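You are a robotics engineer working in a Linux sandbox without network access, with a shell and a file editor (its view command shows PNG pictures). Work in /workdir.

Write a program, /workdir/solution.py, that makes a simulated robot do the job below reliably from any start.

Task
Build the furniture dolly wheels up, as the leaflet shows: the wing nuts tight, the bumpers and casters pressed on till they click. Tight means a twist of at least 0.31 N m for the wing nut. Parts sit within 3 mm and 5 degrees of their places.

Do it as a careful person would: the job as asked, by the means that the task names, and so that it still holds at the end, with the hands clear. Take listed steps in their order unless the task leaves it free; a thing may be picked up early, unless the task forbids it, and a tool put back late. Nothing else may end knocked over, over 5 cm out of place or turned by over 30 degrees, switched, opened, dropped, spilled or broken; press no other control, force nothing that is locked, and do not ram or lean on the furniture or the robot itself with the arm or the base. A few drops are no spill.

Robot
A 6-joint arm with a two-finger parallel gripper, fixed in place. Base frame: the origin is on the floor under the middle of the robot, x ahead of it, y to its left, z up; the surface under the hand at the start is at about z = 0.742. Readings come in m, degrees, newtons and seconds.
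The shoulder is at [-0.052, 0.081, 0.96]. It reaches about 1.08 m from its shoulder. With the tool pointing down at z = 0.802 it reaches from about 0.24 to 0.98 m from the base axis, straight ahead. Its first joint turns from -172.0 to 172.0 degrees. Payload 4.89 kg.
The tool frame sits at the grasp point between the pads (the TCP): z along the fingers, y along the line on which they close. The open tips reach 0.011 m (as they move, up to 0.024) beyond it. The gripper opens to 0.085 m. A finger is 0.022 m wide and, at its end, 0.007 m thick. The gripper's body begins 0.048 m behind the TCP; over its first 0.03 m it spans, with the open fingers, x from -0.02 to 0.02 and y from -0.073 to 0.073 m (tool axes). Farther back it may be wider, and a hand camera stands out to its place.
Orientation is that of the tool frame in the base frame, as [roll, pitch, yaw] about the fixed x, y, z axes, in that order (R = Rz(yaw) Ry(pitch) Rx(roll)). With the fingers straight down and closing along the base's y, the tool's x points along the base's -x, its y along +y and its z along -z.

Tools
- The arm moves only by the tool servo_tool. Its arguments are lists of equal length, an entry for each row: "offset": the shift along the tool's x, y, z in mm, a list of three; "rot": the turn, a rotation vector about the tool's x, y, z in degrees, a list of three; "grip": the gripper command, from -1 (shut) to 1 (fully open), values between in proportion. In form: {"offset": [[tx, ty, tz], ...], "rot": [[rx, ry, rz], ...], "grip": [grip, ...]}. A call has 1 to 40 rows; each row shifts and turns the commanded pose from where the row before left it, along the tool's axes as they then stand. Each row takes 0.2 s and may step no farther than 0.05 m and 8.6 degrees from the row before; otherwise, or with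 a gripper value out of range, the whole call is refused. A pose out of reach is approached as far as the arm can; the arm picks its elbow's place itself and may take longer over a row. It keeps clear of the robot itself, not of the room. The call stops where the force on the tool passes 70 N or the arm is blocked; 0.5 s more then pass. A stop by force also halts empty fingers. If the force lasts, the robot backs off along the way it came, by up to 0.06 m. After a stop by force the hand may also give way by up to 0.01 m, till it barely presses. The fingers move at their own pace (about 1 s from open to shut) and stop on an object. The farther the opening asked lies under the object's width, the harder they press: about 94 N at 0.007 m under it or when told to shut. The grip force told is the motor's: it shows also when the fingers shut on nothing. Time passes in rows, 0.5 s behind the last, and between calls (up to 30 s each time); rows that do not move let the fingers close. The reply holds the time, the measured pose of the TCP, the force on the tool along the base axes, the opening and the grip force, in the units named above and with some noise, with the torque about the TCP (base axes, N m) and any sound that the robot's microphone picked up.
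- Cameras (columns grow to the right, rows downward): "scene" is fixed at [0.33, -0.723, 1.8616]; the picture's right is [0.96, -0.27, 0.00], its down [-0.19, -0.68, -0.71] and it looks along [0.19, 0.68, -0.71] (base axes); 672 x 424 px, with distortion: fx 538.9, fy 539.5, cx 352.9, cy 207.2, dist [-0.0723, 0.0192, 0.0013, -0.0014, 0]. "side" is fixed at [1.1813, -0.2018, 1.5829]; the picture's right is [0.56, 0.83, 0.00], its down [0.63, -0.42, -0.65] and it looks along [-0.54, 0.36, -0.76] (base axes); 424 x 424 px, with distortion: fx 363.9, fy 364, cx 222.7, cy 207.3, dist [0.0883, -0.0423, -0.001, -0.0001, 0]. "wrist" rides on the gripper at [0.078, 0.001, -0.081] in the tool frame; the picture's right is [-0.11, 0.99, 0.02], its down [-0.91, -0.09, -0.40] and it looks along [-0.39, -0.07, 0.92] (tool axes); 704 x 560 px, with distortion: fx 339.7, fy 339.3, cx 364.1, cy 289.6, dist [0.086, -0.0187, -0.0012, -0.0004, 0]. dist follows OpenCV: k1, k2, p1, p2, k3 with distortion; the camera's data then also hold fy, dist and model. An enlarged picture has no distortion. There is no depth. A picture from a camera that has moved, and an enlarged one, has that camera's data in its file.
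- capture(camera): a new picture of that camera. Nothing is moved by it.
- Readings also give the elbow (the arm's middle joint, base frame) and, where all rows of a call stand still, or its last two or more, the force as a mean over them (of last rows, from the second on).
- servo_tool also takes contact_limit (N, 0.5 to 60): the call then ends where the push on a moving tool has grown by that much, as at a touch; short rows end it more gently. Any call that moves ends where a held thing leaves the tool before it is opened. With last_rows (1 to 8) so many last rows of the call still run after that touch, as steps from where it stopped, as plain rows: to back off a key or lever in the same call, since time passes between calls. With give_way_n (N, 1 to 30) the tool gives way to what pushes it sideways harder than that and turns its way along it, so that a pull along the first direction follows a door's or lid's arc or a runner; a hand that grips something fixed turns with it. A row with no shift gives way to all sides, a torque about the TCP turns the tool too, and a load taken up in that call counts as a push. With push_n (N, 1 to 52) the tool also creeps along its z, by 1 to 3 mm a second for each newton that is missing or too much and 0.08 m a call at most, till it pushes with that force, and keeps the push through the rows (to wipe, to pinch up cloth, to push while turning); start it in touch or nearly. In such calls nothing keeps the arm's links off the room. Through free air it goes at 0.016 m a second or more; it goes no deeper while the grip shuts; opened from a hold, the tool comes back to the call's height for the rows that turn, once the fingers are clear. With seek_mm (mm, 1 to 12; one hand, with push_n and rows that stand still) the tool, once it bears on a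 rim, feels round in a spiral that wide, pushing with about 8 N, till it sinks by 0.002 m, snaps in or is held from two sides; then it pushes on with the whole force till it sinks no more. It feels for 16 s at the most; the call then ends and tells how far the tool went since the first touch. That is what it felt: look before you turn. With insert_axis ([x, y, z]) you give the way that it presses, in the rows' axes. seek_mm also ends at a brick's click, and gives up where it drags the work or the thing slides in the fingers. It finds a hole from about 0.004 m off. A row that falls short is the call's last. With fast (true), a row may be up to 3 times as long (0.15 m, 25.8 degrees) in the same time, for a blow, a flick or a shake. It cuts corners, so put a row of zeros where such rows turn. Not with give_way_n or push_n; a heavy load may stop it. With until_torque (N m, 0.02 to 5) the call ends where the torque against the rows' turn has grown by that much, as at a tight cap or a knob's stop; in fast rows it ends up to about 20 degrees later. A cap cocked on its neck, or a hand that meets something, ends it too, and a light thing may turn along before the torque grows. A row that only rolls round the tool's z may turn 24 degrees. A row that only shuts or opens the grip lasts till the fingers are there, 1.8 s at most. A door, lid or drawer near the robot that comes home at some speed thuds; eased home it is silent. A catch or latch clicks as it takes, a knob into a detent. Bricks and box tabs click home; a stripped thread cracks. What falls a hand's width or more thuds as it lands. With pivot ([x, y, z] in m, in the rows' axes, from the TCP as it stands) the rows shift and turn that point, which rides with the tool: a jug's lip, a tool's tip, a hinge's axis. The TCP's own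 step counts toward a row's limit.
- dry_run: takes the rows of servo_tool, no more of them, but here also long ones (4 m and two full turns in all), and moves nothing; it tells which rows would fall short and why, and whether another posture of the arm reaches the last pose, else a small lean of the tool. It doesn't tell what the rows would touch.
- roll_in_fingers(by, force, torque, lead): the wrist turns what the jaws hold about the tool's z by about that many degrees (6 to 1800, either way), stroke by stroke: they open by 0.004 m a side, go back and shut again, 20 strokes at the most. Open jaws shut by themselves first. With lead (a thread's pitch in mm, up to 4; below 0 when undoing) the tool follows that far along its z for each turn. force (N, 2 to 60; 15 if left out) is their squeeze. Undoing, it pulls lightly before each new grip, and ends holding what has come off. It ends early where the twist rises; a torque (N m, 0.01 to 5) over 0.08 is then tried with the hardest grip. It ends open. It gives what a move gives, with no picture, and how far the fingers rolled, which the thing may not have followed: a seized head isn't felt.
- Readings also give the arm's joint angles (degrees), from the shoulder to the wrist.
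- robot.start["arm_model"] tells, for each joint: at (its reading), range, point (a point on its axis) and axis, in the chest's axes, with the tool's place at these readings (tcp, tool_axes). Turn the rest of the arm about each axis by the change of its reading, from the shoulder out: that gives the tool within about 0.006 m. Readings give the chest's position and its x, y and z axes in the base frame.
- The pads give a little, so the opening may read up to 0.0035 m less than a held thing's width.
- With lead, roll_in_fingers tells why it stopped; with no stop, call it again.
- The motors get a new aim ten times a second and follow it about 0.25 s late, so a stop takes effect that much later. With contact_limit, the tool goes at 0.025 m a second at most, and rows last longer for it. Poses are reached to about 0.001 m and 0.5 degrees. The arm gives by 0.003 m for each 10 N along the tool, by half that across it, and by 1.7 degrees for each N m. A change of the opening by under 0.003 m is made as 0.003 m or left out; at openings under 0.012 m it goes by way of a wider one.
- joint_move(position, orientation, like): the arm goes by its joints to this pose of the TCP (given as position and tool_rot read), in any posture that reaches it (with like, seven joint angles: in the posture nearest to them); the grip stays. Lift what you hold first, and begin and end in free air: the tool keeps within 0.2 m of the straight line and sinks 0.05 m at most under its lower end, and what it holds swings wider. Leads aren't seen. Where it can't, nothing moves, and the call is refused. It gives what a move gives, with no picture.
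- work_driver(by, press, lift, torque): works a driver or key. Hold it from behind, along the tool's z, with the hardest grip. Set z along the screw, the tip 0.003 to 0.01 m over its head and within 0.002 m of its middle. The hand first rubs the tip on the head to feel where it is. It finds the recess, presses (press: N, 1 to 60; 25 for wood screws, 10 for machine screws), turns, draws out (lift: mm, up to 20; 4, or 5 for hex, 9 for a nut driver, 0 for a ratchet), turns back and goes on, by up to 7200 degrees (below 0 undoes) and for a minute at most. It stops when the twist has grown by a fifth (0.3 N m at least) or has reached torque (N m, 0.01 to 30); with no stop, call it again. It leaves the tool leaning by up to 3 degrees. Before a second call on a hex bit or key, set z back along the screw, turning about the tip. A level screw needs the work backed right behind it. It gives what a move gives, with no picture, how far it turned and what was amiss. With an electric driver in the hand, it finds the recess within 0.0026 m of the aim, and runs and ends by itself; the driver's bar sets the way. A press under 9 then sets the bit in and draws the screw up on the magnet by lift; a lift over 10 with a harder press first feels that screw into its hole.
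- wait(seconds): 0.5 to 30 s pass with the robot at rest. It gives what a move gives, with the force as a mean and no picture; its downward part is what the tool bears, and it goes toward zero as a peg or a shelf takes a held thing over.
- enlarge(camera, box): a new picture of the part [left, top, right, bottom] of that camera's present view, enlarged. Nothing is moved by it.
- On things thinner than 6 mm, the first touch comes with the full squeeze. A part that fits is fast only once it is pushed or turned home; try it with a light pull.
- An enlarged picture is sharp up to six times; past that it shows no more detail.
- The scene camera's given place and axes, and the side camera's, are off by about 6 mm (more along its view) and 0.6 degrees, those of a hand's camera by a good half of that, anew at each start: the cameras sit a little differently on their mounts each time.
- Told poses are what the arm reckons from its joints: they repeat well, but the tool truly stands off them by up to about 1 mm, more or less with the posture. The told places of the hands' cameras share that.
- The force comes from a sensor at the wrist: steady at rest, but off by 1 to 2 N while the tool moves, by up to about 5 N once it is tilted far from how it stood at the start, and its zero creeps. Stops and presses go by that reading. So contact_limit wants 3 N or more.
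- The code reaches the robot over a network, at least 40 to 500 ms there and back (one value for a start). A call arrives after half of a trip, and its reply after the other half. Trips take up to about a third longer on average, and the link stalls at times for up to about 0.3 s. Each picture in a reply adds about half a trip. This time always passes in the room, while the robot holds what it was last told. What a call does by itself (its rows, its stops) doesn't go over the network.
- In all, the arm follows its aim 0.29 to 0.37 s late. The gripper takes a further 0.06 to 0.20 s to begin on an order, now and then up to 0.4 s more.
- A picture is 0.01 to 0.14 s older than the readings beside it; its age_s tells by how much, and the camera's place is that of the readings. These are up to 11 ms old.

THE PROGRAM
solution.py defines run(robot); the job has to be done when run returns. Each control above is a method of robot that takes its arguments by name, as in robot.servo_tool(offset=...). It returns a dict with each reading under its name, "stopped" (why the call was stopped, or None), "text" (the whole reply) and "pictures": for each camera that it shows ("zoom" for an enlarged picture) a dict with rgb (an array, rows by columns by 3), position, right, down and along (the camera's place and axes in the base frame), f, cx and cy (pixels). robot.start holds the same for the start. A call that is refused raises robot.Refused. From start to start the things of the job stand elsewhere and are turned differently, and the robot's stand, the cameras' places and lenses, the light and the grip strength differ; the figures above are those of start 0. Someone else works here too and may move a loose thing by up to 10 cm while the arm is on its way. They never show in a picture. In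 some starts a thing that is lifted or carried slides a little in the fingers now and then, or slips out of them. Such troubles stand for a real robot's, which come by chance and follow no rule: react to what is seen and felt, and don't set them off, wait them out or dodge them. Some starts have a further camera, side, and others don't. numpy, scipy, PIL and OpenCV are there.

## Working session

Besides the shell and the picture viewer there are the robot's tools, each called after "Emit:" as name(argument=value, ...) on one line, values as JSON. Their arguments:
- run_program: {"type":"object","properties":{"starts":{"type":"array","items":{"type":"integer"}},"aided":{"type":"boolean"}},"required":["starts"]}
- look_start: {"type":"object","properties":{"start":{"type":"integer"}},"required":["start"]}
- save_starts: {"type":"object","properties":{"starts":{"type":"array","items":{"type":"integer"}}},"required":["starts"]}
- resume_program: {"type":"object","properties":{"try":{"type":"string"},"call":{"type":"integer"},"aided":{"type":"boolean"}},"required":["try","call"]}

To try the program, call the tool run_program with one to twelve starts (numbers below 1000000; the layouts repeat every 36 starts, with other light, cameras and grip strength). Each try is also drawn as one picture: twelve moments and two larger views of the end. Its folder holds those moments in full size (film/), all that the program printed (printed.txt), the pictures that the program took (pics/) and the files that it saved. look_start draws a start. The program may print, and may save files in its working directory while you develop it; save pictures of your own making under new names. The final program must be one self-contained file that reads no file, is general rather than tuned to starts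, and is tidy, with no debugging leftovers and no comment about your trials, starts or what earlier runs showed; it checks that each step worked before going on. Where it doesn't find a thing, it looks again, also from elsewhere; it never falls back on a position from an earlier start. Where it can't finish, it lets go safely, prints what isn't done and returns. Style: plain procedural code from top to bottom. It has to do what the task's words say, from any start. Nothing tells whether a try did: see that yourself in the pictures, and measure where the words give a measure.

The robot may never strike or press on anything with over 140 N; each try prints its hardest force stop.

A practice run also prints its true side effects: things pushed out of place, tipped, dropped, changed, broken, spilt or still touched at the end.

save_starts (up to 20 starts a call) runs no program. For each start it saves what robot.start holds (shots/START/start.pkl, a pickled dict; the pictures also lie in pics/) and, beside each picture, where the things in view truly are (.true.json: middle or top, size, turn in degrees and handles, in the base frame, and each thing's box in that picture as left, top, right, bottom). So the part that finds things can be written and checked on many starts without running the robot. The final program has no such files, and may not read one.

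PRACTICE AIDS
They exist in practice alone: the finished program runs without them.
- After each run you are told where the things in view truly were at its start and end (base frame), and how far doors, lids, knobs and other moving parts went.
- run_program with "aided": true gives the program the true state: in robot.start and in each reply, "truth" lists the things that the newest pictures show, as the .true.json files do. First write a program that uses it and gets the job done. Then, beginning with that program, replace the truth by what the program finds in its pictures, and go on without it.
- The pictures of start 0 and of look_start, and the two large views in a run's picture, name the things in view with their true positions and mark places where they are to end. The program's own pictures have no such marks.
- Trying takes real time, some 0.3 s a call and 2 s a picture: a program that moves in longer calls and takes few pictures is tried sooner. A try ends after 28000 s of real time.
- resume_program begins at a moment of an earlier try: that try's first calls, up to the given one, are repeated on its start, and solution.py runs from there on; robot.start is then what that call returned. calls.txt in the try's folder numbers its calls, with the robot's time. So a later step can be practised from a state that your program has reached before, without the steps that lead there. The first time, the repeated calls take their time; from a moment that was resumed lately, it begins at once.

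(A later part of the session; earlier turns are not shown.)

```bash
cd /workdir && cat src/h_work.py src/i_main.py
```

```text
# ---------------------------------------------------------------- taking and putting down

def confirm(part, views):
    """Looks at a part again from where the hand is; with earlier views its height and lean are fitted too."""
    kind, name = part["kind"], shown(part["kind"], part["T"])
    pivot = centre(name, part["T"])
    yaws = {"batten": (0, 1, -1), "nut": (0, 10, -10), "caster": (0, 6, -6)}.get(kind, (0,))
    if views:
        view = screened(look(cloud(name, part["T"]), 6), pivot, shapes[name]["radius"], things(part))
        T, _ = fit(shapes[name], part["T"], views + [view], (3, 3, 3, 3, 3, 5), 2.5)
        if abs(centre(name, T)[2] - pivot[2]) < 3.5 and between(T[2, :3], part["T"][2, :3]) < 4:
            T, _ = fit(shapes[name], part["T"], [view], (3, 3, 0, 0, 0, 5))
        score = agreement(shapes[name], T, [view])
    else:
        T, score, view = pin_down(name, [turned(part["T"], UP * yaw, pivot) for yaw in yaws], 10, things(part))
        score = agreement(shapes[name], T, [view])
    if kind == "bumper":
        over, better = fit(shapes[kind], upturned(kind, T), [view], (3, 3, 0, 0, 0, 0), 1)
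        if better > max(score + 0.08, LIKELY):
            part.update(T=over, askew=over[2, 2] < 0.999)
            raise Setback("the bumper lies the other way up")
    log("confirm", kind, at(T) - at(part["T"]), rotvec(T @ inv(part["T"])), score)  #D
    if score < LIKELY:
        lose(part)
        raise Setback("the %s is not where it was seen" % kind)
    if kind in ("bumper", "washer"):
        T = T @ rz(-bearing((inv(part["T"]) @ T)[:3, 0]))
    part.update(T=T, score=max(score, part["score"]))
    return views + [view]


def pick(part, plan):
    """Brings the open fingers round a part, looking at it twice on the way, shuts them and lifts it."""
    kind, grip, width = part["kind"], plan["grip"], plan["width"]
    travel(backed(part["T"] @ grip, HOVER))
    set_fingers(plan["opening"])
    views = confirm(part, [])
    above = apply(inv(grip), shapes[kind]["cloud"])[:, 2].min()
    go(backed(part["T"] @ grip, min(HOVER - 20, tip_depth(width) - above + 12)))
    confirm(part, views)
    if elbow_room(part["T"] @ grip, plan["opening"], obstacles(part)) < 0.3:
        raise Setback("there is no room for the fingers")
    lose(part)
    flat = lies_flat(part)
    touched = feel(part["T"] @ grip, 6, 5) or flat and feel(raised(arm["aim"], -6), 4, 1.5)
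    if touched and norm(at(arm["T"]) - at(part["T"] @ grip)) > 2.5 + flat:
        raise Setback("the fingers met something beside the %s" % kind)
    if flat:    # lightly at first: a full squeeze that finds no hold flips the washer away
        set_fingers(0.88 * width, loaded=True)
    if not flat or arm["squeeze"] > 1:
        set_fingers(0.88 * width - 3 if kind == "washer" else 0, loaded=True)
    log("gripped", kind, arm["gap"], width, arm["squeeze"], at(arm["T"]) - at(part["T"] @ grip))  #D
    narrowest = 2 if plan["seat"] is None and kind != "washer" else width - 4
    if arm["squeeze"] < 2 or not narrowest < arm["gap"] < width + 3:
        raise Setback("the fingers did not shut on the %s" % kind)
    shape, view = shapes[shown(kind, part["T"])], look(cloud(kind, part["T"]), 6)
    T = shift(*view["tool"][:3, 1] * (inv(grip) - inv(view["tool"]) @ part["T"])[1, 3]) @ part["T"]
    lean, skews = (3, (0, 9, -9, 18, -18)) if kind == "caster" or part["askew"] else (0, (0,))
    T, score = best_fit(fit(shape, turned(T, UP * skew, at(T)), [view], (2, 2, 0, lean, lean, 5)) for skew in skews)
    seen, score = fit(shape, T, [view], (3, 1, 3, 3, 5, 5), axes=view["tool"])
    log("in hand", at(T) - at(part["T"]), rotvec(T @ inv(part["T"])), at(seen) - at(T), rotvec(seen @ inv(T)), score)  #D
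    if score < LIKELY:
        plan["seat"] = None
    arm["held"] = dict(part, grip=inv(view["tool"]) @ T, seen=inv(view["tool"]) @ seen, score=score, swing=0,
                       width=width, least=width - 5 if kind == "washer" else 1)
    hemmed = part["askew"] or shown(kind, T) != kind
    if hemmed and feel(raised(arm["aim"], 15), 6, 4):
        let_go()
        raise Setback("the %s is caught" % kind)
    del world["lost"]
    go(raised(view["tool"], 22 + STEM * hemmed), step=15)


def drag(part, plan):
    """Sets the shut fingertips lightly on a part and draws it along."""
    travel(backed(part["T"] @ plan["grip"], HOVER))
    confirm(part, [])
    set_fingers(0)
    lose(part)
    top = part["T"] @ plan["grip"]
    if feel(raised(top, 3), 6, 5) or not feel(raised(top, -6), 4, 1.5):
        raise Setback("the fingertips missed the %s" % part["kind"])
    send([raised(arm["aim"], -1.5)] * 2, loaded=True)
    go(shift(*plan["way"]) @ arm["aim"], step=4, loaded=True, contact_limit=10)
    log("dragged", at(arm["T"]) - at(top), plan["way"], arm["force"])  #D
    go(backed(arm["aim"], HOVER))


def swung(angle):
    """A caster turned about its axle; held by the wheel, its fork hangs so."""
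    return turned(np.eye(4), [0, angle, 0], shapes["caster"]["middle"])


def check_grip():
    """Sees whether the held part has slid in the fingers, and follows it."""
    held = arm["held"]
    kind, shape = held["kind"], shapes[held["kind"]]
    by_wheel = kind == "caster" and held["width"] > 40
    view = look(cloud(kind, arm["T"] @ held["grip"]), 10 + 10 * by_wheel)
    view["screens"] = view["screens"][:1]
    tool, slack, pads = view["tool"], (3, 1, 3, 3, 5, 5), [0, 0, tip_depth(held["width"]) - 6]

    def best(starts):
        return best_fit(fit(shape, start, [view], slack, 2.5, tool) for start in starts)

    swings = [swung(angle) for angle in (range(-40, 41, 4) if by_wheel else [0])]
    T, score = best(tool @ held["seen"] @ swing for swing in swings)
    if score < held["score"] - 0.12:
        other, _ = best(tool @ shift(x, 0, z) @ turned(held["seen"], [0, pitch, 0], pads) for x, z, pitch in
                        itertools.product((0, 3, -3, 6, -6, 10, -10), (0, 4, 8, -4), (0, 9, -9, 20, -20)))
        T, score = best_fit([best(other @ swing for swing in swings), (T, score + 0.03)])
    # The distance from the lens is the least sure measure; take it so that the slide is the most nearly downward.
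    ray, moved = unit(centre(kind, T) - at(eye_of(view))), centre(kind, T) - centre(kind, tool @ held["seen"])
    doubt = 40 / shape["radius"]
    seen = inv(tool) @ shift(*-ray * np.clip(moved[:2] @ ray[:2] / (ray[:2] @ ray[:2]), -doubt, doubt)) @ T
    if kind in ("bumper", "washer"):
        seen = seen @ rz(-bearing((inv(held["seen"]) @ seen)[:3, 0]))
    if by_wheel:
        held["swing"] = rotvec(inv(held["seen"]) @ seen)[1]
        seen = seen @ swung(-held["swing"])
    slide = seen @ inv(held["seen"])
    log("check grip", at(seen) - at(held["seen"]), rotvec(slide), score, arm["gap"], held["swing"])  #D
    if score < LIKELY or abs(arm["gap"] - held["width"]) > 4.5:
        raise slipped() if arm["squeeze"] < 2 else Setback("the %s has turned in the fingers" % kind)
    shifted = norm(centre(kind, seen) - centre(kind, held["seen"])) > 0.7
    if shifted or norm(rotvec(slide)) > (0.4 if kind == "batten" else 2):
        held.update(grip=slide @ held["grip"], seen=seen)


def let_go():
    """Opens the fingers and backs out."""
    held, arm["held"] = arm["held"], None
    set_fingers(held["width"] + 12)
    go(backed(arm["aim"], HOVER))


def put_aside():
    """Lays the held part on a free spot and looks how it has come to lie."""
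    held = arm["held"]
    kind, grip = held["kind"], inv(held["grip"])
    spots = free_spots(dict(held, T=arm["T"] @ held["grip"]))
    goal, _ = best_goal(tipped(kind, spots, grip), grip, held["width"] + 12, obstacles())
    if goal is None:
        raise Setback("there is no room to lay the %s down" % kind)
    log("aside", at(inv(world["deck"]) @ goal), goal[2, :3], posture(goal @ grip)[0])  #D
    travel(raised(goal, 30) @ grip)
    feel(raised(goal, -2.5) @ grip, 4, 4)
    let_go()
    look_round(kind, at(goal), 80)


# ---------------------------------------------------------------- fitting the parts

def free_seats(kind):
    """The places that still lack this kind of part, as poses on the deck."""
    seats = [shift(*np.array(place) * world["scale"]) for place in SEATS[kind]]
    filled = [at(T) for name, T in world["built"] if name == kind]
    return [seat for seat in seats if all(apart(place, at(seat)) >= 5 for place in filled)]


def check_deck():
    """Fits the dolly to what the camera sees from here; tells whether it is still about where it was."""
    view = screened(look(), at(world["deck"]), 300, [(part["kind"], part["T"]) for part in world["loose"]])
    T, score = fit(shapes["dolly"], world["deck"], [view], (3, 3, 1, 0.4, 0.4, 1.5), 5)
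    moved, near = T @ inv(world["deck"]), np.r_[at(arm["T"])[:2], world["level"] + BATTEN_TOP]
    log("check deck", apply(moved, near) - near, rotvec(moved), score)  #D
    if score > 0.6:    # the deck lies flat: what the fit lifts or tilts is the arm's error
        world["deck"] = shift(*(apply(moved, near) - near)[:2], 0) @ turned(world["deck"], rotvec(moved) * UP, near)
    return score > 0.6


def find_deck_again():
    """Looks for the deck round its last place: from above, then from higher up and farther round."""
    place = at(world["deck"])
    for height, within, widest in ((400, 160, 60), (560, 330, 90)):
        travel(drawn_in(hand(place + height * UP, outward(place)), 0))
        guesses = [world["deck"] @ rz(yaw) for yaw in range(-widest, widest + 1, 2)]
        found = [pin_down("dolly", [T @ rz(yaw / 2) for yaw in range(-3, 4)], 15)
                 for T in search(shapes["dolly"], guesses, look(), within) + [world["deck"]]]
        T, score, _ = best_fit(found)
        log("deck again", at(T) - at(world["deck"]), score)  #D
        if score > 0.6:
            world["deck"] = T
            return
    raise Setback("the deck is not to be seen")


def line_up(seat):
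    """Carries the held part over a seat, and measures the pin, bolts or socket that it is to go on."""
    held = arm["held"]
    kind, s = held["kind"], world["scale"]
    name, doubt = {"bumper": ("pin", 2.5), "caster": ("socket", 6)}.get(kind, ("bolt", 2.5))
    marks = [shift(seat[0, 3] + x * s, seat[1, 3], 0) for x in ((BOLT[0], -BOLT[0]) if kind == "batten" else (0,))]
    for again in (False, True):
        if again:
            find_deck_again()
        above, others = raised(world["deck"] @ seat, ENTRY[kind] * s + 20) @ inv(held["grip"]), obstacles()
        ahead = rz(bearing(above[:3, 1]) - 90)
        steps = (0, 0, 0), (30, 0, 5), (0, 45, 10), (0, -45, 10), (55, 0, 30), (0, 55, 60), (0, -55, 60), (0, 0, 70)
        stands = [shift(*apply(ahead, step)) @ above for step in steps]
        stands = [T for T in stands if clearance(T, arm["gap"], others, load=True) > 8] or [above]
        points = np.vstack([cloud(name, world["deck"] @ mark @ shift(4 * x, 4 * y, 0))
                            for mark in marks for x, y in CORNERS])
        travel(max(stands, key=lambda T: in_sight(sight(T), points).mean()))
        check_grip()
        if not check_deck() and not again:
            continue
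        found = [pin_down(name, [world["deck"] @ mark], doubt + 0.5) for mark in marks]
        ways = [at(T) - at(world["deck"] @ mark) for mark, (T, score, _) in zip(marks, found) if score > LIKELY]
        log("marks", [(at(T) - at(world["deck"] @ mark)).round(1).tolist() + [round(float(score), 2)] for mark, (T, score, _) in zip(marks, found)])  #D
        if ways and norm(np.mean(ways, axis=0)) < doubt:
            world["deck"] = shift(*np.mean(ways, axis=0)) @ world["deck"]
            return


def wiggle(home, radius):
    """Bears lightly on the held part and moves it in a small circle over its home, so that it finds its way."""
    middle = raised(home, arm["T"][2, 3] - home[2, 3] - 2)
    send([shift(*apply(rz(angle), [radius, 0, 0])) @ middle for angle in range(0, 451, 30)] + [middle] * 2, loaded=True)


def slide_on(seat):
    """Lowers the held part onto a seat, as far as it goes without force."""
    held = arm["held"]
    kind, entry = held["kind"], ENTRY[held["kind"]] * world["scale"]
    for attempt in range(3):
        line_up(seat)
        T, short = world["deck"] @ seat, stop_short(kind, inv(held["grip"]), held["width"])
        home = T @ inv(held["grip"])
        over = shift(*apply(T, -entry * UP) - apply(T @ swung(held["swing"]), -entry * UP)) @ home
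        go(raised(over, entry + 18), raised(over, entry + 4))
        if held["swing"]:    # the stem's tip goes into the socket's mouth, and the caster is righted about it
            feel(raised(over, entry - 3), 8)
            log("tip in", at(arm["T"]) - at(over), arm["force"])  #D
            feel(raised(home, entry - 4), 10)
            log("righted", at(arm["T"]) - at(home), arm["force"])  #D
        for radius in (0, 0.9, 1.8):
            if radius:
                wiggle(home, radius)
            feel(raised(home, short - 1), 8 if kind in ("batten", "caster") else 5, 4 if kind == "batten" else 2)
            left = arm["T"][2, 3] - home[2, 3]
            log("slid on", at(arm["T"]) - at(home), entry, short, arm["force"])  #D
            if arm["clicked"] or left < (entry - 2 + 0.4 * (attempt + radius) if kind == "nut" else short + 2.5):
                return
        go(raised(arm["aim"], 1), loaded=True)
        if feel(raised(arm["aim"], entry + 17 - left), 6, 4):    # it does not come off again, so it has found its way
            feel(raised(home, left), 15)
            return
    raise Setback("the %s does not go on" % kind)


def press():
    """Presses straight down, harder and harder, till it has clicked, and eases off again."""
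    start = T = arm["aim"]
    send([start] * 3, loaded=True)
    zero = arm["force"]
    for wanted in (22, 34, 46, 54, 60, 64, 67):
        force = arm["force"] - zero
        T = shift(*0.15 * force[:2], -0.42 * (wanted - force[2])) @ T
        if arm["clicked"] or send(path(arm["aim"], T, 4) + [T] * 3, loaded=True)["stopped"]:
            break
        log("press", wanted, arm["force"] - zero, at(arm["T"]) - at(start), arm["clicked"])  #D
    go(placed(start, at(arm["T"])), step=8, loaded=True)


def touch_top(T, height):
    """Sets the shut fingertips on a part of this height; tells whether they met it."""
    top = hand(at(T) + (height * world["scale"] + tip_depth(0)) * UP, outward(at(T)))
    set_fingers(0)
    go(raised(top, 20))
    return feel(raised(top, -4), 5)


def press_bumper(T):
    """Presses on a bumper that sits on its pin."""
    if touch_top(T, 16):
        press()


def ease_batten(T, seat):
    """Joggles a batten that hangs on its bolts, and pushes it down them."""
    if touch_top(T, BATTEN_TOP - DECK_TOP):
        home = raised(arm["T"], (world["deck"] @ seat)[2, 3] - T[2, 3])
        for radius in (1.0, 2.0):
            wiggle(home, radius)
            if not feel(raised(home, 3), 20, 4):
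                break


def press_caster(T):
    """Takes a caster that stands loose in its socket by the fork, turns it along the batten and presses it home."""
    s = world["scale"]
    home = placed(world["deck"], at(T))
    by_fork = [pinch(np.array([5, 0, 28]) * s, heading, 0, 28 * s, 10) for heading in (0, 180)]
    grip = min(by_fork, key=lambda G: max(abs(wrist_roll(P @ G)) for P in (T, home)))
    travel(backed(T @ grip, HOVER))
    set_fingers(28 * s + 16)
    if feel(T @ grip, 6, 5) and norm(at(arm["T"]) - at(T @ grip)) > 2.5:
        raise Setback("the fingers met something beside the caster")
    set_fingers(0)
    if not -4 < arm["gap"] - 28 * s < 3:
        raise Setback("the fingers did not shut on the caster")
    rough = wrist_roll(T @ grip) - wrist_roll(home @ grip)
    angle = rough + wrap(rotvec(home @ grip @ inv(arm["aim"]))[2] - rough)
    send([turned(arm["aim"], a * UP, at(T)) for a in np.linspace(0, angle, int(abs(angle) / 7) + 2)])
    press()
    set_fingers(28 * s + 16)


def wrist_roll(T):
    return posture(T)[0][3]


def rolled(T, roll):
    return T @ rz(roll - wrist_roll(T))


def roll_rows(roll):
    """Rows that only roll the wrist, to this angle."""
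    way = roll - wrist_roll(arm["aim"])
    return [arm["aim"] @ rz(angle) for angle in np.linspace(0, way, int(abs(way) / 23) + 2)[1:]]


def start_thread():
    """Turns the held nut, lightly pressed, about the bolt, so that the thread takes it."""
    start, axis = raised(arm["aim"], -2), at(arm["T"] @ arm["held"]["grip"])
    way = min(165 - wrist_roll(start), 200)
    angles = np.linspace(0, way, int(abs(way) / 7) + 2)
    send([raised(turned(start, -UP * angle, axis), -angle / 270) for angle in angles], loaded=True, until_torque=0.3)
    log("thread", way, start[2, 3] + 2 - arm["T"][2, 3], arm["force"], arm["twist"])  #D


def screw_down(T, seat):
    """Spins a started nut down, with the fingers as a loose fork round its wings, and tightens it."""
    s = world["scale"]
    fork, wide = 19 * s + 4, 42 * s + 10
    low = hand(at(world["deck"] @ seat) + (tip_depth(fork) + 4 * s) * UP, bearing(T[:3, 0]))
    low = rolled(low, max(wrap(wrist_roll(low) + 101, 180) - 101, -160))
    go(raised(low, 45))
    set_fingers(wide)
    if feel(low, 6, 5):
        raise Setback("the fingers met something beside the nut")
    set_fingers(fork)
    for _ in range(18):
        if "torque" in (send(roll_rows(30), until_torque=0.2)["stopped"] or ""):
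            tight = tighten()
            set_fingers(wide)
            return tight
        log("stroke", at(arm["T"]) - at(low), arm["force"], arm["twist"], arm["gap"], wrist_roll(arm["T"]))  #D
        rows = [arm["aim"]] + roll_rows(-160) + [rolled(low, -160)] * 2
        send(rows, [wide] * (len(rows) - 1) + [fork])
    set_fingers(wide)
    return False


def tighten():
    """Grips the nut and turns it in small steps till the twist is there, bearing down so that the deck stays put."""
    start = arm["aim"] @ rz(-3)
    send([start] * 3)
    zero, twists = arm["twist"], [0.0]
    set_fingers(0, loaded=True)
    for angle in np.arange(0, min(165 - wrist_roll(start), 120), 3):
        send([raised(start @ rz(angle), -7)] * 3, loaded=True)
        twists.append(arm["twist"] - zero)
        log("tighten", angle, wrist_roll(arm["T"]), at(arm["T"]) - at(start), arm["force"], twists[-1], arm["gap"])  #D
        if min(twists[-2:]) > 1.7 * TIGHT:
            break
    send([arm["T"]] * 2, loaded=True)
    return min(twists[-2:]) > 1.7 * TIGHT


def on_seat(kind, seat):
    """Looks down on a seat; gives the pose of the part that is on it, or None."""
    name, place = shown(kind, seat), at(world["deck"] @ seat)
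    travel(hand(place + (shapes[name]["cloud"][:, 2].max() + (130 if kind == "batten" else 60)) * UP, outward(place)))
    set_fingers(OPEN)
    if not check_deck():
        find_deck_again()
        raise Setback("the deck has moved")
    yaws = {"nut": range(0, 180, 12), "caster": range(0, 360, 10)}.get(kind, [0])
    home = raised(world["deck"] @ seat, {"nut": 4, "caster": 1, "bumper": 1}.get(kind, 0))
    others = [(other, T) for other, T in things() if apart(at(T), at(home)) > 5]
    T, score, view = pin_down(name, [home @ rz(yaw) for yaw in yaws], 6, others)
    if kind == "nut":
        ray = centre(name, T) - at(eye_of(view))
        T = shift(*ray * ((at(home) - at(T))[:2] @ ray[:2]) / (ray[:2] @ ray[:2])) @ T
    if kind in ("nut", "caster"):
        T, score = fit(shapes[name], T, [view], (0.3, 0.3, 3, 1, 1, 5) if kind == "nut" else (3, 3, 0, 5, 5, 5))
    if kind == "batten" and score < FAIR:    # it may have stuck on its way down
        high, better = best_fit(fit(shapes[name], raised(home, height), [view], (1, 1, 2, 1, 1, 0.5))
                                for height in np.arange(5, ENTRY[kind] * world["scale"] - 3, 2))
        log("hanging", at(high) - at(home), rotvec(inv(home) @ high), better)  #D
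        if better > FAIR:
            return high
    log("on seat", kind, at(T) - at(world["deck"] @ seat), rotvec(inv(home) @ T), score)  #D
    return T if score > LIKELY + 0.05 and apart(at(T), at(home)) < 3 and abs(T[2, 3] - home[2, 3]) < 8 else None


def fasten(kind):
    """Makes the part on the seat in work fast, and lists it as built; tells whether a part was there.

    A caster that has only been stood up in another socket is listed as loose, and so is a bumper that has to come off.
    """
    seat = world["in work"]
    for _ in range(4):
        T = on_seat(kind, seat)
        if T is None:
            return False
        if apart(at(seat), at(free_seats(kind)[0])) > 1 and not arm["clicked"]:
            return bool(add_part(kind, T, 1.0))
        fast = {"bumper": arm["clicked"], "caster": arm["clicked"], "nut": world["tight"]}.get(kind, True)
        if fast and T[2, 3] - (world["deck"] @ seat)[2, 3] < 3:
            add_built(kind, placed(inv(world["deck"]) @ T, at(seat)))
            return True
        if kind == "bumper":
            press_bumper(T)
        elif kind == "batten":
            ease_batten(T, seat)
        elif kind == "nut":
            world["tight"] = screw_down(T, seat)
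        else:
            press_caster(T)
        go(backed(arm["aim"], HOVER))
    if kind == "bumper" and add_part(kind, upturned(kind, T), 1.0, True):    # upside down, it does not click
        return True
    raise Setback("the %s does not go home" % kind)


# ---------------------------------------------------------------- the job

HIGH_PLACES = [(x * side, y, 480) for side, y in ((1, -110), (-1, 130)) for x in (380, 0, -380)]
LOW_PLACES = [(x * side, y, 350) for side, y in ((1, -90), (-1, 230)) for x in (-500, -250, 0, 250, 500)]
SEARCHES = ((HIGH_PLACES, False), (HIGH_PLACES, True), (LOW_PLACES, False), (LOW_PLACES, True))


def beside(kind, T, gap):
    """The loose parts that come within gap of a part in this pose, seen from above."""
    tree = KDTree(cloud(kind, T)[:, :2])
    return [part for part in world["loose"] if tree.query(cloud(part["kind"], part["T"])[:, :2])[0].min() < gap]


def next_move(kind, seat):
    """The part to move next and the plan for it: one that is in the way, else one of the kind. Searches if need be."""
    for places, thorough in ((None, False),) + SEARCHES:
        if places:
            survey(places, [kind], thorough)
        follow_up(kind, [])
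        parts = [part for part in world["loose"] if part["kind"] == kind]
        parts.sort(key=lambda part: (part["T"][2, 2] < 0.98, apart(at(part["T"]), arm["base"])))
        neighbours = [other for part in parts for other in beside(kind, part["T"], 40) if other["kind"] != kind]
        strays = [part for part in beside("deck", world["deck"], 3) if part["T"][2, 3] > world["level"] + 15]
        groups = beside(kind, world["deck"] @ seat, 6) + strays, parts + neighbours
        for group, lift in itertools.product(groups, (True, False)):
            for part in group:
                plan = plan_move(part, seat if part["kind"] == kind else None) if lift else plan_drag(part)
                log("plan", part["kind"], at(inv(world["deck"]) @ part["T"]).round(), *((plan["width"], plan["room"], plan["cost"], posture(part["T"] @ plan["grip"])[0].round(), plan["seat"] is not None and posture(world["deck"] @ plan["seat"] @ plan["grip"])[0].round()) if plan and lift else [plan and plan["way"], lift]))  #D
                if plan:
                    return part, plan
        forget(*parts)
    return None, None


def bring(kind, seat):
    """Takes a part and sets it on the seat; one that lies badly is only moved. Tells whether there was one to take."""
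    part, plan = next_move(kind, seat)
    if not plan:
        return False
    world["tried"].append(part["T"] @ plan["grip"])
    if "way" in plan:
        drag(part, plan)
        return True
    pick(part, plan)
    world["tried"].clear()
    if plan["seat"] is None:
        put_aside()
        return True
    world["in work"], world["tight"], arm["clicked"] = plan["seat"], False, False
    slide_on(plan["seat"])
    if kind == "nut":
        start_thread()
    if kind == "caster" and plan["grip"][2, 2] < -0.99:
        press()
    let_go()
    return True


def mount(kind, seat):
    """One attempt to fill a seat. Tells whether there was anything to try."""
    if "lost" in world and "in work" not in world:
        look_round(*world.pop("lost"))
    for part in beside(kind, world["deck"] @ seat, 6):
        if part["kind"] == kind and part["T"][2, 2] > 0.98 and apart(at(part["T"]), at(world["deck"] @ seat)) < 2.5:
            forget(part)
            world["in work"] = seat
    if "in work" not in world and not bring(kind, seat):
        return False
    if "in work" in world:
        done, seat = fasten(kind), world.pop("in work")
        if not done:
            world.setdefault("lost", (kind, at(world["deck"] @ seat)))
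            raise Setback("the %s is not on its place" % kind)
        world.pop("lost", None)
        world["tight"] = arm["clicked"] = False
    return True


def free_hand():
    """After a setback: lays down what is still held and brings the open hand into free air."""
    try:
        if arm["held"]:
            world.pop("in work", None)
            return put_aside()
    except Setback:
        held, arm["held"] = arm["held"], None
        if held:
            feel(placed(arm["aim"], np.r_[at(arm["aim"])[:2], world["level"] + 25]), 4, 5)
            world["lost"] = held["kind"], at(arm["T"] @ held["grip"])
    set_fingers(arm["gap"] + 12, loaded=True)
    if clearance(arm["aim"], OPEN, obstacles(), floor=30) < 30:
        feel(drawn_in(raised(arm["aim"], HOVER), 0), 15, 5)


def explore():
    if not find_deck():
        raise Setback("the deck is not to be seen")
    find_leaflet()
    for places, thorough in SEARCHES[:2]:
        try:
            survey(places, list(SEATS), thorough)
        except MISHAPS as setback:
            print("Trying again: %s." % setback)
            free_hand()
    world["table"] = cv2.convexHull(obstacles()[:, :2].astype(np.float32))


def build():
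    for kind in SEATS:
        for _ in range(40):
            if not free_seats(kind):
                break
            checkpoint()  #D
            try:
                if not mount(kind, free_seats(kind)[0]):
                    print("No %s is found that the hand can take." % kind)
                    return
            except MISHAPS as setback:
                print("Trying again: %s." % setback)
                free_hand()
        if free_seats(kind):
            raise Setback("too many attempts with the %ss" % kind)


def run(robot):
    wake(robot)
    try:
        explore()
        build()
    except (*MISHAPS, robot.Refused) as setback:
        print("Giving up: %s." % setback)
    try:
        if "deck" in world:
            free_hand()
            travel(lookout(outward(at(world["deck"])), 500, 150))
    except (*MISHAPS, robot.Refused) as setback:
        print("The hand stays where it is: %s." % setback)
    left = ["%d x %s" % (count, kind) for kind in SEATS
            if (count := len(SEATS[kind]) - [name for name, _ in world["built"]].count(kind))]
    print("Not done: " + ", ".join(left) + "." if left else "The dolly is built.")
```

```bash
cd /workdir && cat src/f_survey.py; cat debug.py
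```

```text
# ---------------------------------------------------------------- what stands on the table
# world["loose"] lists the parts that are still to be fitted, each with its kind, pose T and score;
# world["built"] lists (kind, pose on the deck) of those that are in place.

def things(skip=None):
    """(shape name, pose) of everything known, but for one loose part."""
    return ([(name, world[name]) for name in ("deck", "rack", "leaflet") if name in world]
            + [(kind, world["deck"] @ T) for kind, T in world["built"]]
            + [(part["kind"], part["T"]) for part in world["loose"] if part is not skip])


def cloud(name, T):
    return apply(T, shapes[name]["cloud"])


def centre(name, T):
    return apply(T, shapes[name]["middle"])


def screened(view, point, radius, others):
    """The view, knowing that these other things may stand between the camera and what lies round point."""
    ray = unit(at(eye_of(view)) - point)
    near = [(shapes[name]["planes"], T) for name, T in others if name not in ("deck", "rack")
            and norm(np.cross(centre(name, T) - point, ray)) < radius + shapes[name]["radius"]]
    return dict(view, screens=view["screens"] + near)


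def ground(point):
    """The height of what lies under a point: the table, the rack, the deck or a batten on it."""
    s = world["scale"]
    x, y, _ = apply(inv(world["deck"]), point) / s
    height = DECK_TOP if abs(x) < 194 and abs(y) < 129 else 0
    if any(kind == "batten" and abs(x) < 152 and abs(y - T[1, 3] / s) < 22 for kind, T in world["built"]):
        height = BATTEN_TOP
    if "rack" in world:
        x, y, _ = apply(inv(world["rack"]), point) / s
        if -111 < x < 96 and abs(y) < 158:
            height = RACK_BAR if x < -45 else RACK_BOARD
    return world["level"] + height * s


def settle(kind, T, eye):
    """A pose found at the table's level, slid along the line of sight up onto what it lies on."""
    middle = centre(kind, T)
    for height in np.array([BATTEN_TOP, RACK_BAR, DECK_TOP, RACK_BOARD]) * world["scale"]:
        way = (eye - middle) / (eye[2] - middle[2]) * height
        if abs(ground(middle + way) - world["level"] - height) < 1:
            return shift(*way) @ T
    return T


def holders(kind):
    """The poses in which this kind of part may stand ready: on the rack or, a caster, loose in a socket."""
    if kind not in ("washer", "caster"):
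        return []
    x, z = (0, RACK_POST) if kind == "washer" else (RACK_HOLES, RACK_BAR)
    poses = [world["rack"] @ shift(*np.array([x, y, z]) * world["scale"]) for y in RACK_ROW if "rack" in world]
    return poses + [world["deck"] @ seat for seat in free_seats(kind) if kind == "caster" and not free_seats("nut")]


def rest_poses(kind, place, yaws=None):
    """The ways in which a part lies on a level top, with its middle over place."""
    faces = [np.eye(4)]
    if kind == "caster":
        faces = [shift(0, 0, 16.5 * world["scale"]) @ ry(-1) @ rx(side * 93) for side in (1, -1)]
    yaws = yaws or {"batten": range(0, 180, 2), "nut": range(0, 180, 12), "caster": range(0, 360, 10)}.get(kind, [0])
    poses = [rz(yaw) @ face for face in faces for yaw in yaws]
    return [shift(*place) @ shift(*-centre(kind, T)[:2], 0) @ T for T in poses]


def upturned(kind, T):
    return T @ turned(np.eye(4), [180, 0, 0], shapes[kind]["middle"])


def shown(kind, T):
    """The name of the shape that shows: a caster that stands has its stem in a hole."""
    return "caster head" if kind == "caster" and T[2, 2] > 0.98 else kind


def pin_down(name, guesses, within, others=()):
    """Enlarges a thing that has about one of the guessed poses; gives its pose, the score and the view."""
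    shape, lean, middle = shapes[name], 2 * name.startswith("caster"), centre(name, guesses[0])
    view = look(np.vstack([cloud(name, T)[::5] for T in guesses]), within + 3)
    view = screened(view, middle, shape["radius"] + within, others)
    starts = search(shape, guesses, view, within, 2 + lean) or guesses[:1]
    T, score = best_fit(fit(shape, T, [view], (3, 3, 0, lean, lean, 8)) for T in starts)
    return T, score * exposure(shape, T, view), view


def missing(kind):
    """How many parts of a kind are not surely accounted for."""
    known = [name for name, _ in world["built"]] + [part["kind"] for part in world["loose"] if part["score"] > SURE]
    return len(SEATS[kind]) - known.count(kind)


def add_part(kind, T, score, askew=False):
    """Lists a part that was seen, unless a better seen thing has its place."""
    def overlaps(name, other):
        if askew:
            return name == kind and norm(centre(name, other) - centre(kind, T)) < 8
        return min(apart(cloud(name, other), centre(kind, T)).min(),
                   apart(cloud(kind, T), centre(name, other)).min()) < 6

    rivals = [part for part in world["loose"] if overlaps(part["kind"], part["T"])]
    taken = any((name != "batten" or kind == name) and overlaps(name, world["deck"] @ seat)
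                for name, seat in world["built"])
    if score < LIKELY or taken or any(part["score"] >= score for part in rivals):
        return None
    log("found", kind, at(inv(world["deck"]) @ T), T[2, 2], score)  #D
    part = dict(kind=kind, T=T, score=score, askew=askew)
    forget(*rivals)
    world["loose"].append(part)
    return part


def add_built(kind, T):
    world["built"].append((kind, T))
    shapes["dolly"] = joined(shapes["dolly"], shapes[shown(kind, T)], T, {"bumper": 0.3, "batten": 0.5}.get(kind, 0))


def forget(*parts):
    world["loose"] = [part for part in world["loose"] if not any(part is other for other in parts)]


def lose(part):
    """Strikes a part off the list, and notes where to look for it first."""
    forget(part)
    world.update(lost=(part["kind"], centre(part["kind"], part["T"])), empty=[])


def landmarks(kind):
    """The well-known things that may hide a part of this kind, or be taken for one."""
    return ([(part["kind"], part["T"]) for part in world["loose"] if part["score"] > SURE]
            + [(name, T) for name, T in things() if name == "leaflet"]
            + [(name, world["deck"] @ T) for name, T in world["built"] if name != "batten" or kind == "batten"])


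def spot(kind, view, middle, within):
    """Looks for parts of a kind that lie level round middle in the present view."""
    shape, eye, others = shapes[kind], at(eye_of(view)), landmarks(kind)
    view = screened(view, middle, 1.5 * within + shape["radius"], others)
    for T in search(shape, rest_poses(kind, np.r_[middle[:2], world["level"]]), view, within, 3, 25):
        if kind == "batten":
            T = settle(kind, T, eye)
            add_part(kind, *pin_down(kind, [T @ rz(yaw / 2) for yaw in range(-4, 5)], 25)[:2])
        elif fit(shape, T, [view], (3, 3, 0, 0, 0, 8))[1] > LIKELY - 0.12:
            rest = settle(kind, T, eye)
            place = np.r_[centre(kind, rest)[:2], world["level"] + rest[2, 3] - T[2, 3]]
            if not any(apart(place, at(seat)) < 12 for seat in holders(kind)):
                add_part(kind, *pin_down(kind, rest_poses(kind, place), 8, others)[:2])
        if missing(kind) <= 0:
            break


def any_poses(kind, middle, eye):
    """A part turned every way about middle."""
    if kind == "batten":
        poses = [rz(yaw) @ ry(pitch) @ rx(roll)
                 for yaw in range(0, 180, 2) for pitch in (-6, 0, 6) for roll in (0, 20, -20, 45, -45, 90, -90, 180)]
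    else:
        facing = turn(between(UP, eye - middle) * unit(np.cross(UP, eye - middle)))
        spins = [facing @ rz(spin) for spin in range(0, 360, 15)]
        period = {"nut": 180, "caster": 360}.get(kind, 1)
        sides = [ry(lean) @ rz(side) for lean in range(0, 61 if kind == "washer" else 181, 15)
                 for side in np.arange(0, period, 15 / (np.sin(np.radians(lean)) + 0.01))]
        poses = [spin @ side for side in sides for spin in spins]
    return [shift(*middle - centre(kind, T)) @ T for T in poses]


def hunt(kind, view, middle, within, rises):
    """Fits of a part that lies any way round middle, or so much higher: (pose, score), the best first."""
    shape, eye, others, found = shapes[kind], at(eye_of(view)), landmarks(kind), []
    view, size = screened(view, middle, 1.5 * within + shape["radius"], others), min(shape["radius"], 50)
    for rise in rises:
        point = middle + (eye - middle) * rise / (eye[2] - middle[2])
        for T in search(shape, any_poses(kind, point, eye), view, within, 30, cell=size / 20):
            for reach in (size / 8, 2.5, 1.5):
                T, score = fit(shape, T, [view], (8, 8, 30, 15, 15, 15), reach)
                if score < 0.25:
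                    break
            if kind != "washer" or abs(T[:3, 2] @ unit(eye - at(T))) > 0.4:    # edge-on, any line looks like one
                found.append((T, score * exposure(shape, T, view)))
    return sorted(found, key=lambda result: -result[1])


def peer(place, distance, aside=0):
    """Brings the open hand over a place, so that the camera looks down on it."""
    set_fingers(OPEN)
    others = obstacles()
    for tilt, more in itertools.product((0, 12, 25, 38, 50), (0, 50, 100)):
        T = hand(place, outward(place), tilt) @ shift(-45, aside, -distance - more)
        if clearance(T, OPEN, others) > 15:
            return travel(T)


def fit_freely(kind, T, views, reach):
    """Fits a part, any way up, to several views; a pose that is sunk into the table scores nothing."""
    shape = shapes[kind]
    for span in (reach, 2.0):
        T, score = fit(shape, T, views, (8, 8, 8, 10, 10, 10), span)
    sunk = cloud(kind, T)[:, 2].min() <= world["level"] - 4
    return T, 0 if sunk else score * max(exposure(shape, T, view) for view in views)


def polish(kind, T, score, views):
    """Hops from a fit to better ones nearby, as long as there are any."""
    size, before = min(shapes[kind]["radius"], 40), 0
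    hops = [shift(*way * size * axis) for axis in np.eye(3) for way in (0.2, -0.2, 0.5, -0.5)]
    hops += [turned(np.eye(4), angle * axis, shapes[kind]["middle"]) for axis in np.eye(3)
             for angle in (20, -20, 45, -45, 90, -90, 180)]
    while before + 0.01 < score < 0.88:
        before = score
        T, score = best_fit([(T, score)] + [fit_freely(kind, T @ hop, views, size / 5) for hop in hops])
    return T, score


def inspect(kind, middle):
    """Looks closely, from two sides, where a part seems to be; lists it, however it lies."""
    shape, views = shapes[kind], []
    distance, depth = 85 + shape["radius"], round(15 + shape["radius"] / 4)
    for side in (-0.45, 0.45):
        peer(middle, distance, side * distance)
        views.append(screened(look(middle, shape["radius"] + 25), middle, shape["radius"] + 20, landmarks(kind)))
    lean = 2 * (kind == "caster")
    level = [fit(shape, T, views, (3, 3, 0, lean, lean, 8)) for view in views
             for T in search(shape, rest_poses(kind, np.r_[middle[:2], ground(middle)]), view, 25)]
    best, score = best_fit(level)
    askew, free = False, []
    for view, other in (views, views[::-1]) if score < 0.85 else ():
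        for T, _ in hunt(kind, view, middle, 25, (-0.4 * depth, 0.6 * depth))[:8]:
            ray = unit(centre(kind, T) - at(eye_of(view)))
            on_ray = [shift(*way * ray) @ T for way in range(-depth, depth + 1)]
            free.append(fit_freely(kind, max(on_ray, key=lambda P: agreement(shape, P, [other])), views, 3))
    free.sort(key=lambda result: -result[1])
    for T, both in (polish(kind, *result, views) for result in free[:1] if result[1] > LIKELY):
        if both > score + 0.06:
            best, score, askew = T, both, True
    log("inspect", kind, at(inv(world["deck"]) @ shift(*middle)), score, askew, best is not None and best[:3].round(2).tolist())  #D
    least = FAIR + {"batten": 0.1, "bumper": -0.1}.get(kind, 0)    # long edges abound; large circles do not
    if score < least or not add_part(kind, best, max(score, SURE + 0.01), askew and shown(kind, best) == kind):
        world["empty"].append((kind, middle))


def follow_up(kind, leads):
    """Inspects the doubtful parts and the likeliest leads (pose, score), till no part of the kind is missing."""
    doubtful, looks = [part for part in world["loose"] if part["kind"] == kind and part["score"] <= SURE], 5
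    forget(*doubtful)
    for T, score in sorted(leads + [(part["T"], part["score"]) for part in doubtful], key=lambda lead: -lead[1]):
        middle = centre(kind, T)
        settled = world["empty"] + [(name, centre(name, other)) for name, other in things()]
        fresh = all(name != kind or apart(middle, place) > 20 for name, place in settled)
        if missing(kind) > 0 and looks and score > 0.4 and fresh and on_bench(middle):
            log("lead", kind, score)  #D
            looks -= 1
            inspect(kind, middle)


def on_bench(point, margin=0):
    """Whether a point lies where the parts of this job are laid out."""
    return (abs(apply(inv(world["bench"]), point)[:2] - [0, 75]) < [700 + margin, 350 + margin]).all()


def heights_round(place):
    """How high over the table the middle of a stray part may be."""
    return (15, 45, 75) if apart(place, at(world["deck"])) < 320 else (18,)


def look_round(kind, place, within=140):
    """Looks from above for a part near a place."""
    middle, before = np.r_[place[:2], world["level"]], missing(kind)
    peer(middle, 220)
    spot_in_holders(kind)
    view = look() if kind == "batten" else look(middle, within + 40)
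    if missing(kind) >= before:
        spot(kind, view, middle, within)
    follow_up(kind, hunt(kind, view, middle, within, heights_round(middle)) if missing(kind) >= max(before, 1) else [])


def spot_in_holders(kind):
    yaws = range(0, 360, 10) if kind == "caster" else [0]
    for seat in holders(kind):
        if in_sight(sight(arm["T"]), cloud(kind, seat)).all():
            add_part(kind, *pin_down(shown(kind, seat), [seat @ rz(yaw) for yaw in yaws], 5)[:2])


def find_rack(view):
    guesses = [shift(*at(view["tool"])[:2], world["level"]) @ rz(yaw) for yaw in range(0, 360, 2)]
    turns = [rz(flip + yaw / 2) for flip in (0, 180) for yaw in range(-4, 5)]
    found = [pin_down("rack", [T @ R for R in turns], 30) for T in search(shapes["rack"], guesses, view, 320, 3)]
    T, score, _ = best_fit(found, (None, 0, None))
    log("rack", score)  #D
    if score > world["rack score"]:
        world["rack"], world["rack score"] = T, score


def find_leaflet():
    """The leaflet is a bright board that leans back, somewhere behind the deck."""
    views = []
    for x in (-120, 120):
        go(hand(apply(world["deck"], [x, -20, 430]), bearing(world["deck"][:3, 1]), 28), rest=2)
        views.append(look())
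    places = apply(world["deck"], np.mgrid[-300:301:7, 130:420:5, 0:1].reshape(3, -1).T)
    brightness = [np.log(smoothed(view, 1.2)[..., 0]) for view in views]
    results = []
    for yaw, lean in itertools.product(range(-30, 31, 2), (25, 29, 33)):
        T, contrast, rims = placed(world["deck"], np.zeros(3)) @ rz(yaw), 0, []
        for grow in (-5, 7):
            corners = np.array([(x * (207 + grow), 0, 148 + z * (148 + grow)) for x, z in CORNERS])
            rims.append(apply(T @ rx(-lean), np.linspace(corners, np.roll(corners, -1, 0), 9)[1:-1].reshape(-1, 3)))
        for view, picture in zip(views, brightness):
            inside, outside = (cv2.remap(picture, pixels(view, places[:, None] + rim).astype(np.float32), None,
                                         cv2.INTER_LINEAR, borderMode=cv2.BORDER_REPLICATE) for rim in rims)
            contrast += np.clip(inside - outside, -0.25, 0.25).mean(1) / len(views)
        results.append((contrast.max(), placed(T, places[contrast.argmax()])))
    contrast, T = max(results, key=lambda result: result[0])
    log("leaflet", contrast, at(inv(world["deck"]) @ T), bearing((inv(world["deck"]) @ T)[:3, 0]))  #D
    if contrast > 0.05:
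        world["leaflet"] = T


def survey(places, kinds, thorough=False):
    """Scans the table, patch by patch, from places high over the bench. A thorough scan is for parts that lie askew."""
    stations = [drawn_in(hand(place, outward(place)), 0) for place in apply(world["bench"], places)]
    stations = [T for T in stations if clearance(T, OPEN, obstacles()) > 25]
    square, leads = 100 * np.c_[np.array(CORNERS + ((0, 0),)), np.zeros(5)], {kind: [] for kind in kinds}

    def best_for(middle):
        return max(stations, key=lambda T: (in_sight(sight(T), middle + square).sum(), -apart(middle, at(T))))

    grid = at(world["deck"]) + np.mgrid[-900:901:150, -900:901:150, 0:1].reshape(3, -1).T
    patches = [(middle, best_for(middle)) for middle in grid
               if 300 < apart(middle, arm["base"]) < 1200 and on_bench(middle, 60)]
    world["rack score"] = min(world["rack score"], FAIR)
    for station in stations:
        if all(missing(kind) <= 0 for kind in kinds):
            break
        set_fingers(OPEN)
        travel(station)
        view = look()
        if missing("washer") + missing("caster") > 0:
            find_rack(view)
            spot_in_holders("caster")
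            spot_in_holders("washer")
        areas = [(at(station), 300, ["batten"])]
        areas += [(middle, 95, ["caster", "nut", "washer", "bumper"]) for middle, best in patches if best is station]
        for middle, within, sought in areas:
            middle = np.r_[middle[:2], world["level"]]
            wanted = [kind for kind in sought if kind in kinds and missing(kind) > 0]
            patch = look(middle, within + 40) if wanted and within < 100 else view
            for kind in wanted:
                if thorough:
                    leads[kind] += hunt(kind, patch, middle, within, heights_round(middle))[:6]
                else:
                    spot(kind, patch, middle, within)
        for kind in kinds if thorough else ():
            follow_up(kind, [lead for lead in leads[kind] if lead[1] > FAIR])
    for kind in kinds:
        follow_up(kind, leads[kind])


import pickle, time, builtins, traceback
RESUME = None
DBG = dict(calls=0, file=None, t0=time.time())
def log(*a):
    np.set_printoptions(precision=1, suppress=True, linewidth=200)
    if DBG["file"] is None: DBG["file"] = open("log.txt", "w")
    builtins.print("%d %.0fs" % (DBG["calls"], arm.get("clock", 0)), *[round(float(x), 2) if isinstance(x, (float, np.floating)) else x for x in a], flush=True, file=DBG["file"])
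def print(*a):
    log("##", *a)
    if not a[0].startswith("Trying"): builtins.print(DBG["calls"], DBG.get("setbacks", 0), a[0][:44], flush=True); return
    DBG["setbacks"] = DBG.get("setbacks", 0) + 1
    if DBG["setbacks"] == LIMIT: raise Setback("debug limit")
LIMIT = 22
class Counted:
    def __init__(s, robot): s.r = robot; s.start = robot.start; s.Refused = robot.Refused
    def __getattr__(s, name):
        def call(**k):
            reply = DBG["reply"] = getattr(s.r, name)(**k); DBG["calls"] += 1
            return reply
        return call
def checkpoint():
    log("checkpoint", "real %.0f cpu %.0f" % (time.time() - DBG["t0"], time.process_time()))
    pickle.dump(dict(arm={k: v for k, v in arm.items() if k != "robot"} | dict(lens=dict(arm["lens"], rgb=np.zeros(arm["lens"]["rgb"].shape[:2] + (0,)))), world=world, calls=DBG["calls"]), open("ck%d.pkl" % DBG["calls"], "wb"))
_run = run
def run(robot):
    global wake, explore
    if RESUME:
        def wake(robot):
            d = pickle.load(open(RESUME, "rb")); arm.update(clicked=False); arm.update(d["arm"], robot=robot); world.update(d["world"]); DBG["calls"] = d["calls"]
            build_shapes(world["scale"]); upgrade()
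        def explore(): pass
    try:
        _run(Counted(robot))
    except Exception:
        log(traceback.format_exc()); raise
    finally:
        checkpoint()

def upgrade():
    arm.setdefault("dazzled", False)
    for k, v in {"tried": [], "rack score": 0.7, "bench": world["deck"]}.items(): world.setdefault(k, v)
    for p in world["loose"]: p.setdefault("askew", False)
    if "lost" in world and not isinstance(world["lost"], tuple): world["lost"] = next(k for k in SEATS if free_seats(k)), world["lost"]
    world.setdefault("tight", False)
    world.setdefault("empty", [])
    built, world["built"] = world["built"], []
    for k, T in built: add_built(k, T)

DROPS = {}
_travel = travel
def travel(T):
    held = arm["held"]
    rng = DBG.setdefault("rng", np.random.default_rng(int(abs(world["level"]) * 1e6) % 100000))
    if held and DROPS.get(held["kind"], 0) > 0 and rng.random() < 0.6:
        stops = route(arm["aim"], T, obstacles())
        if stops:
            DROPS[held["kind"]] -= 1
            poses = [arm["aim"]]
            for S in stops: poses += path(poses[-1], S) + [S]
            k = max(2, int(len(poses) * rng.random() ** 0.6))
            rows = (poses + poses[-1:] * 2)[1:k + 2]
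            arm["held"] = None
            send(rows, [arm["opening"]] * (len(rows) - 2) + [held["width"] + 8] * 2)
            world["lost"] = held["kind"], at(arm["T"] @ held["grip"])
            log("FORCED", held["kind"], apply(inv(world["deck"]), world["lost"][1]))
            raise Setback("forced drop " + held["kind"])
    _travel(T)

UNTIL = 10 ** 9
_checkpoint = checkpoint
def checkpoint():
    _checkpoint()
    if DBG["calls"] > UNTIL and not DBG.get("over"): DBG["over"] = 1; raise Setback("debug end")
```

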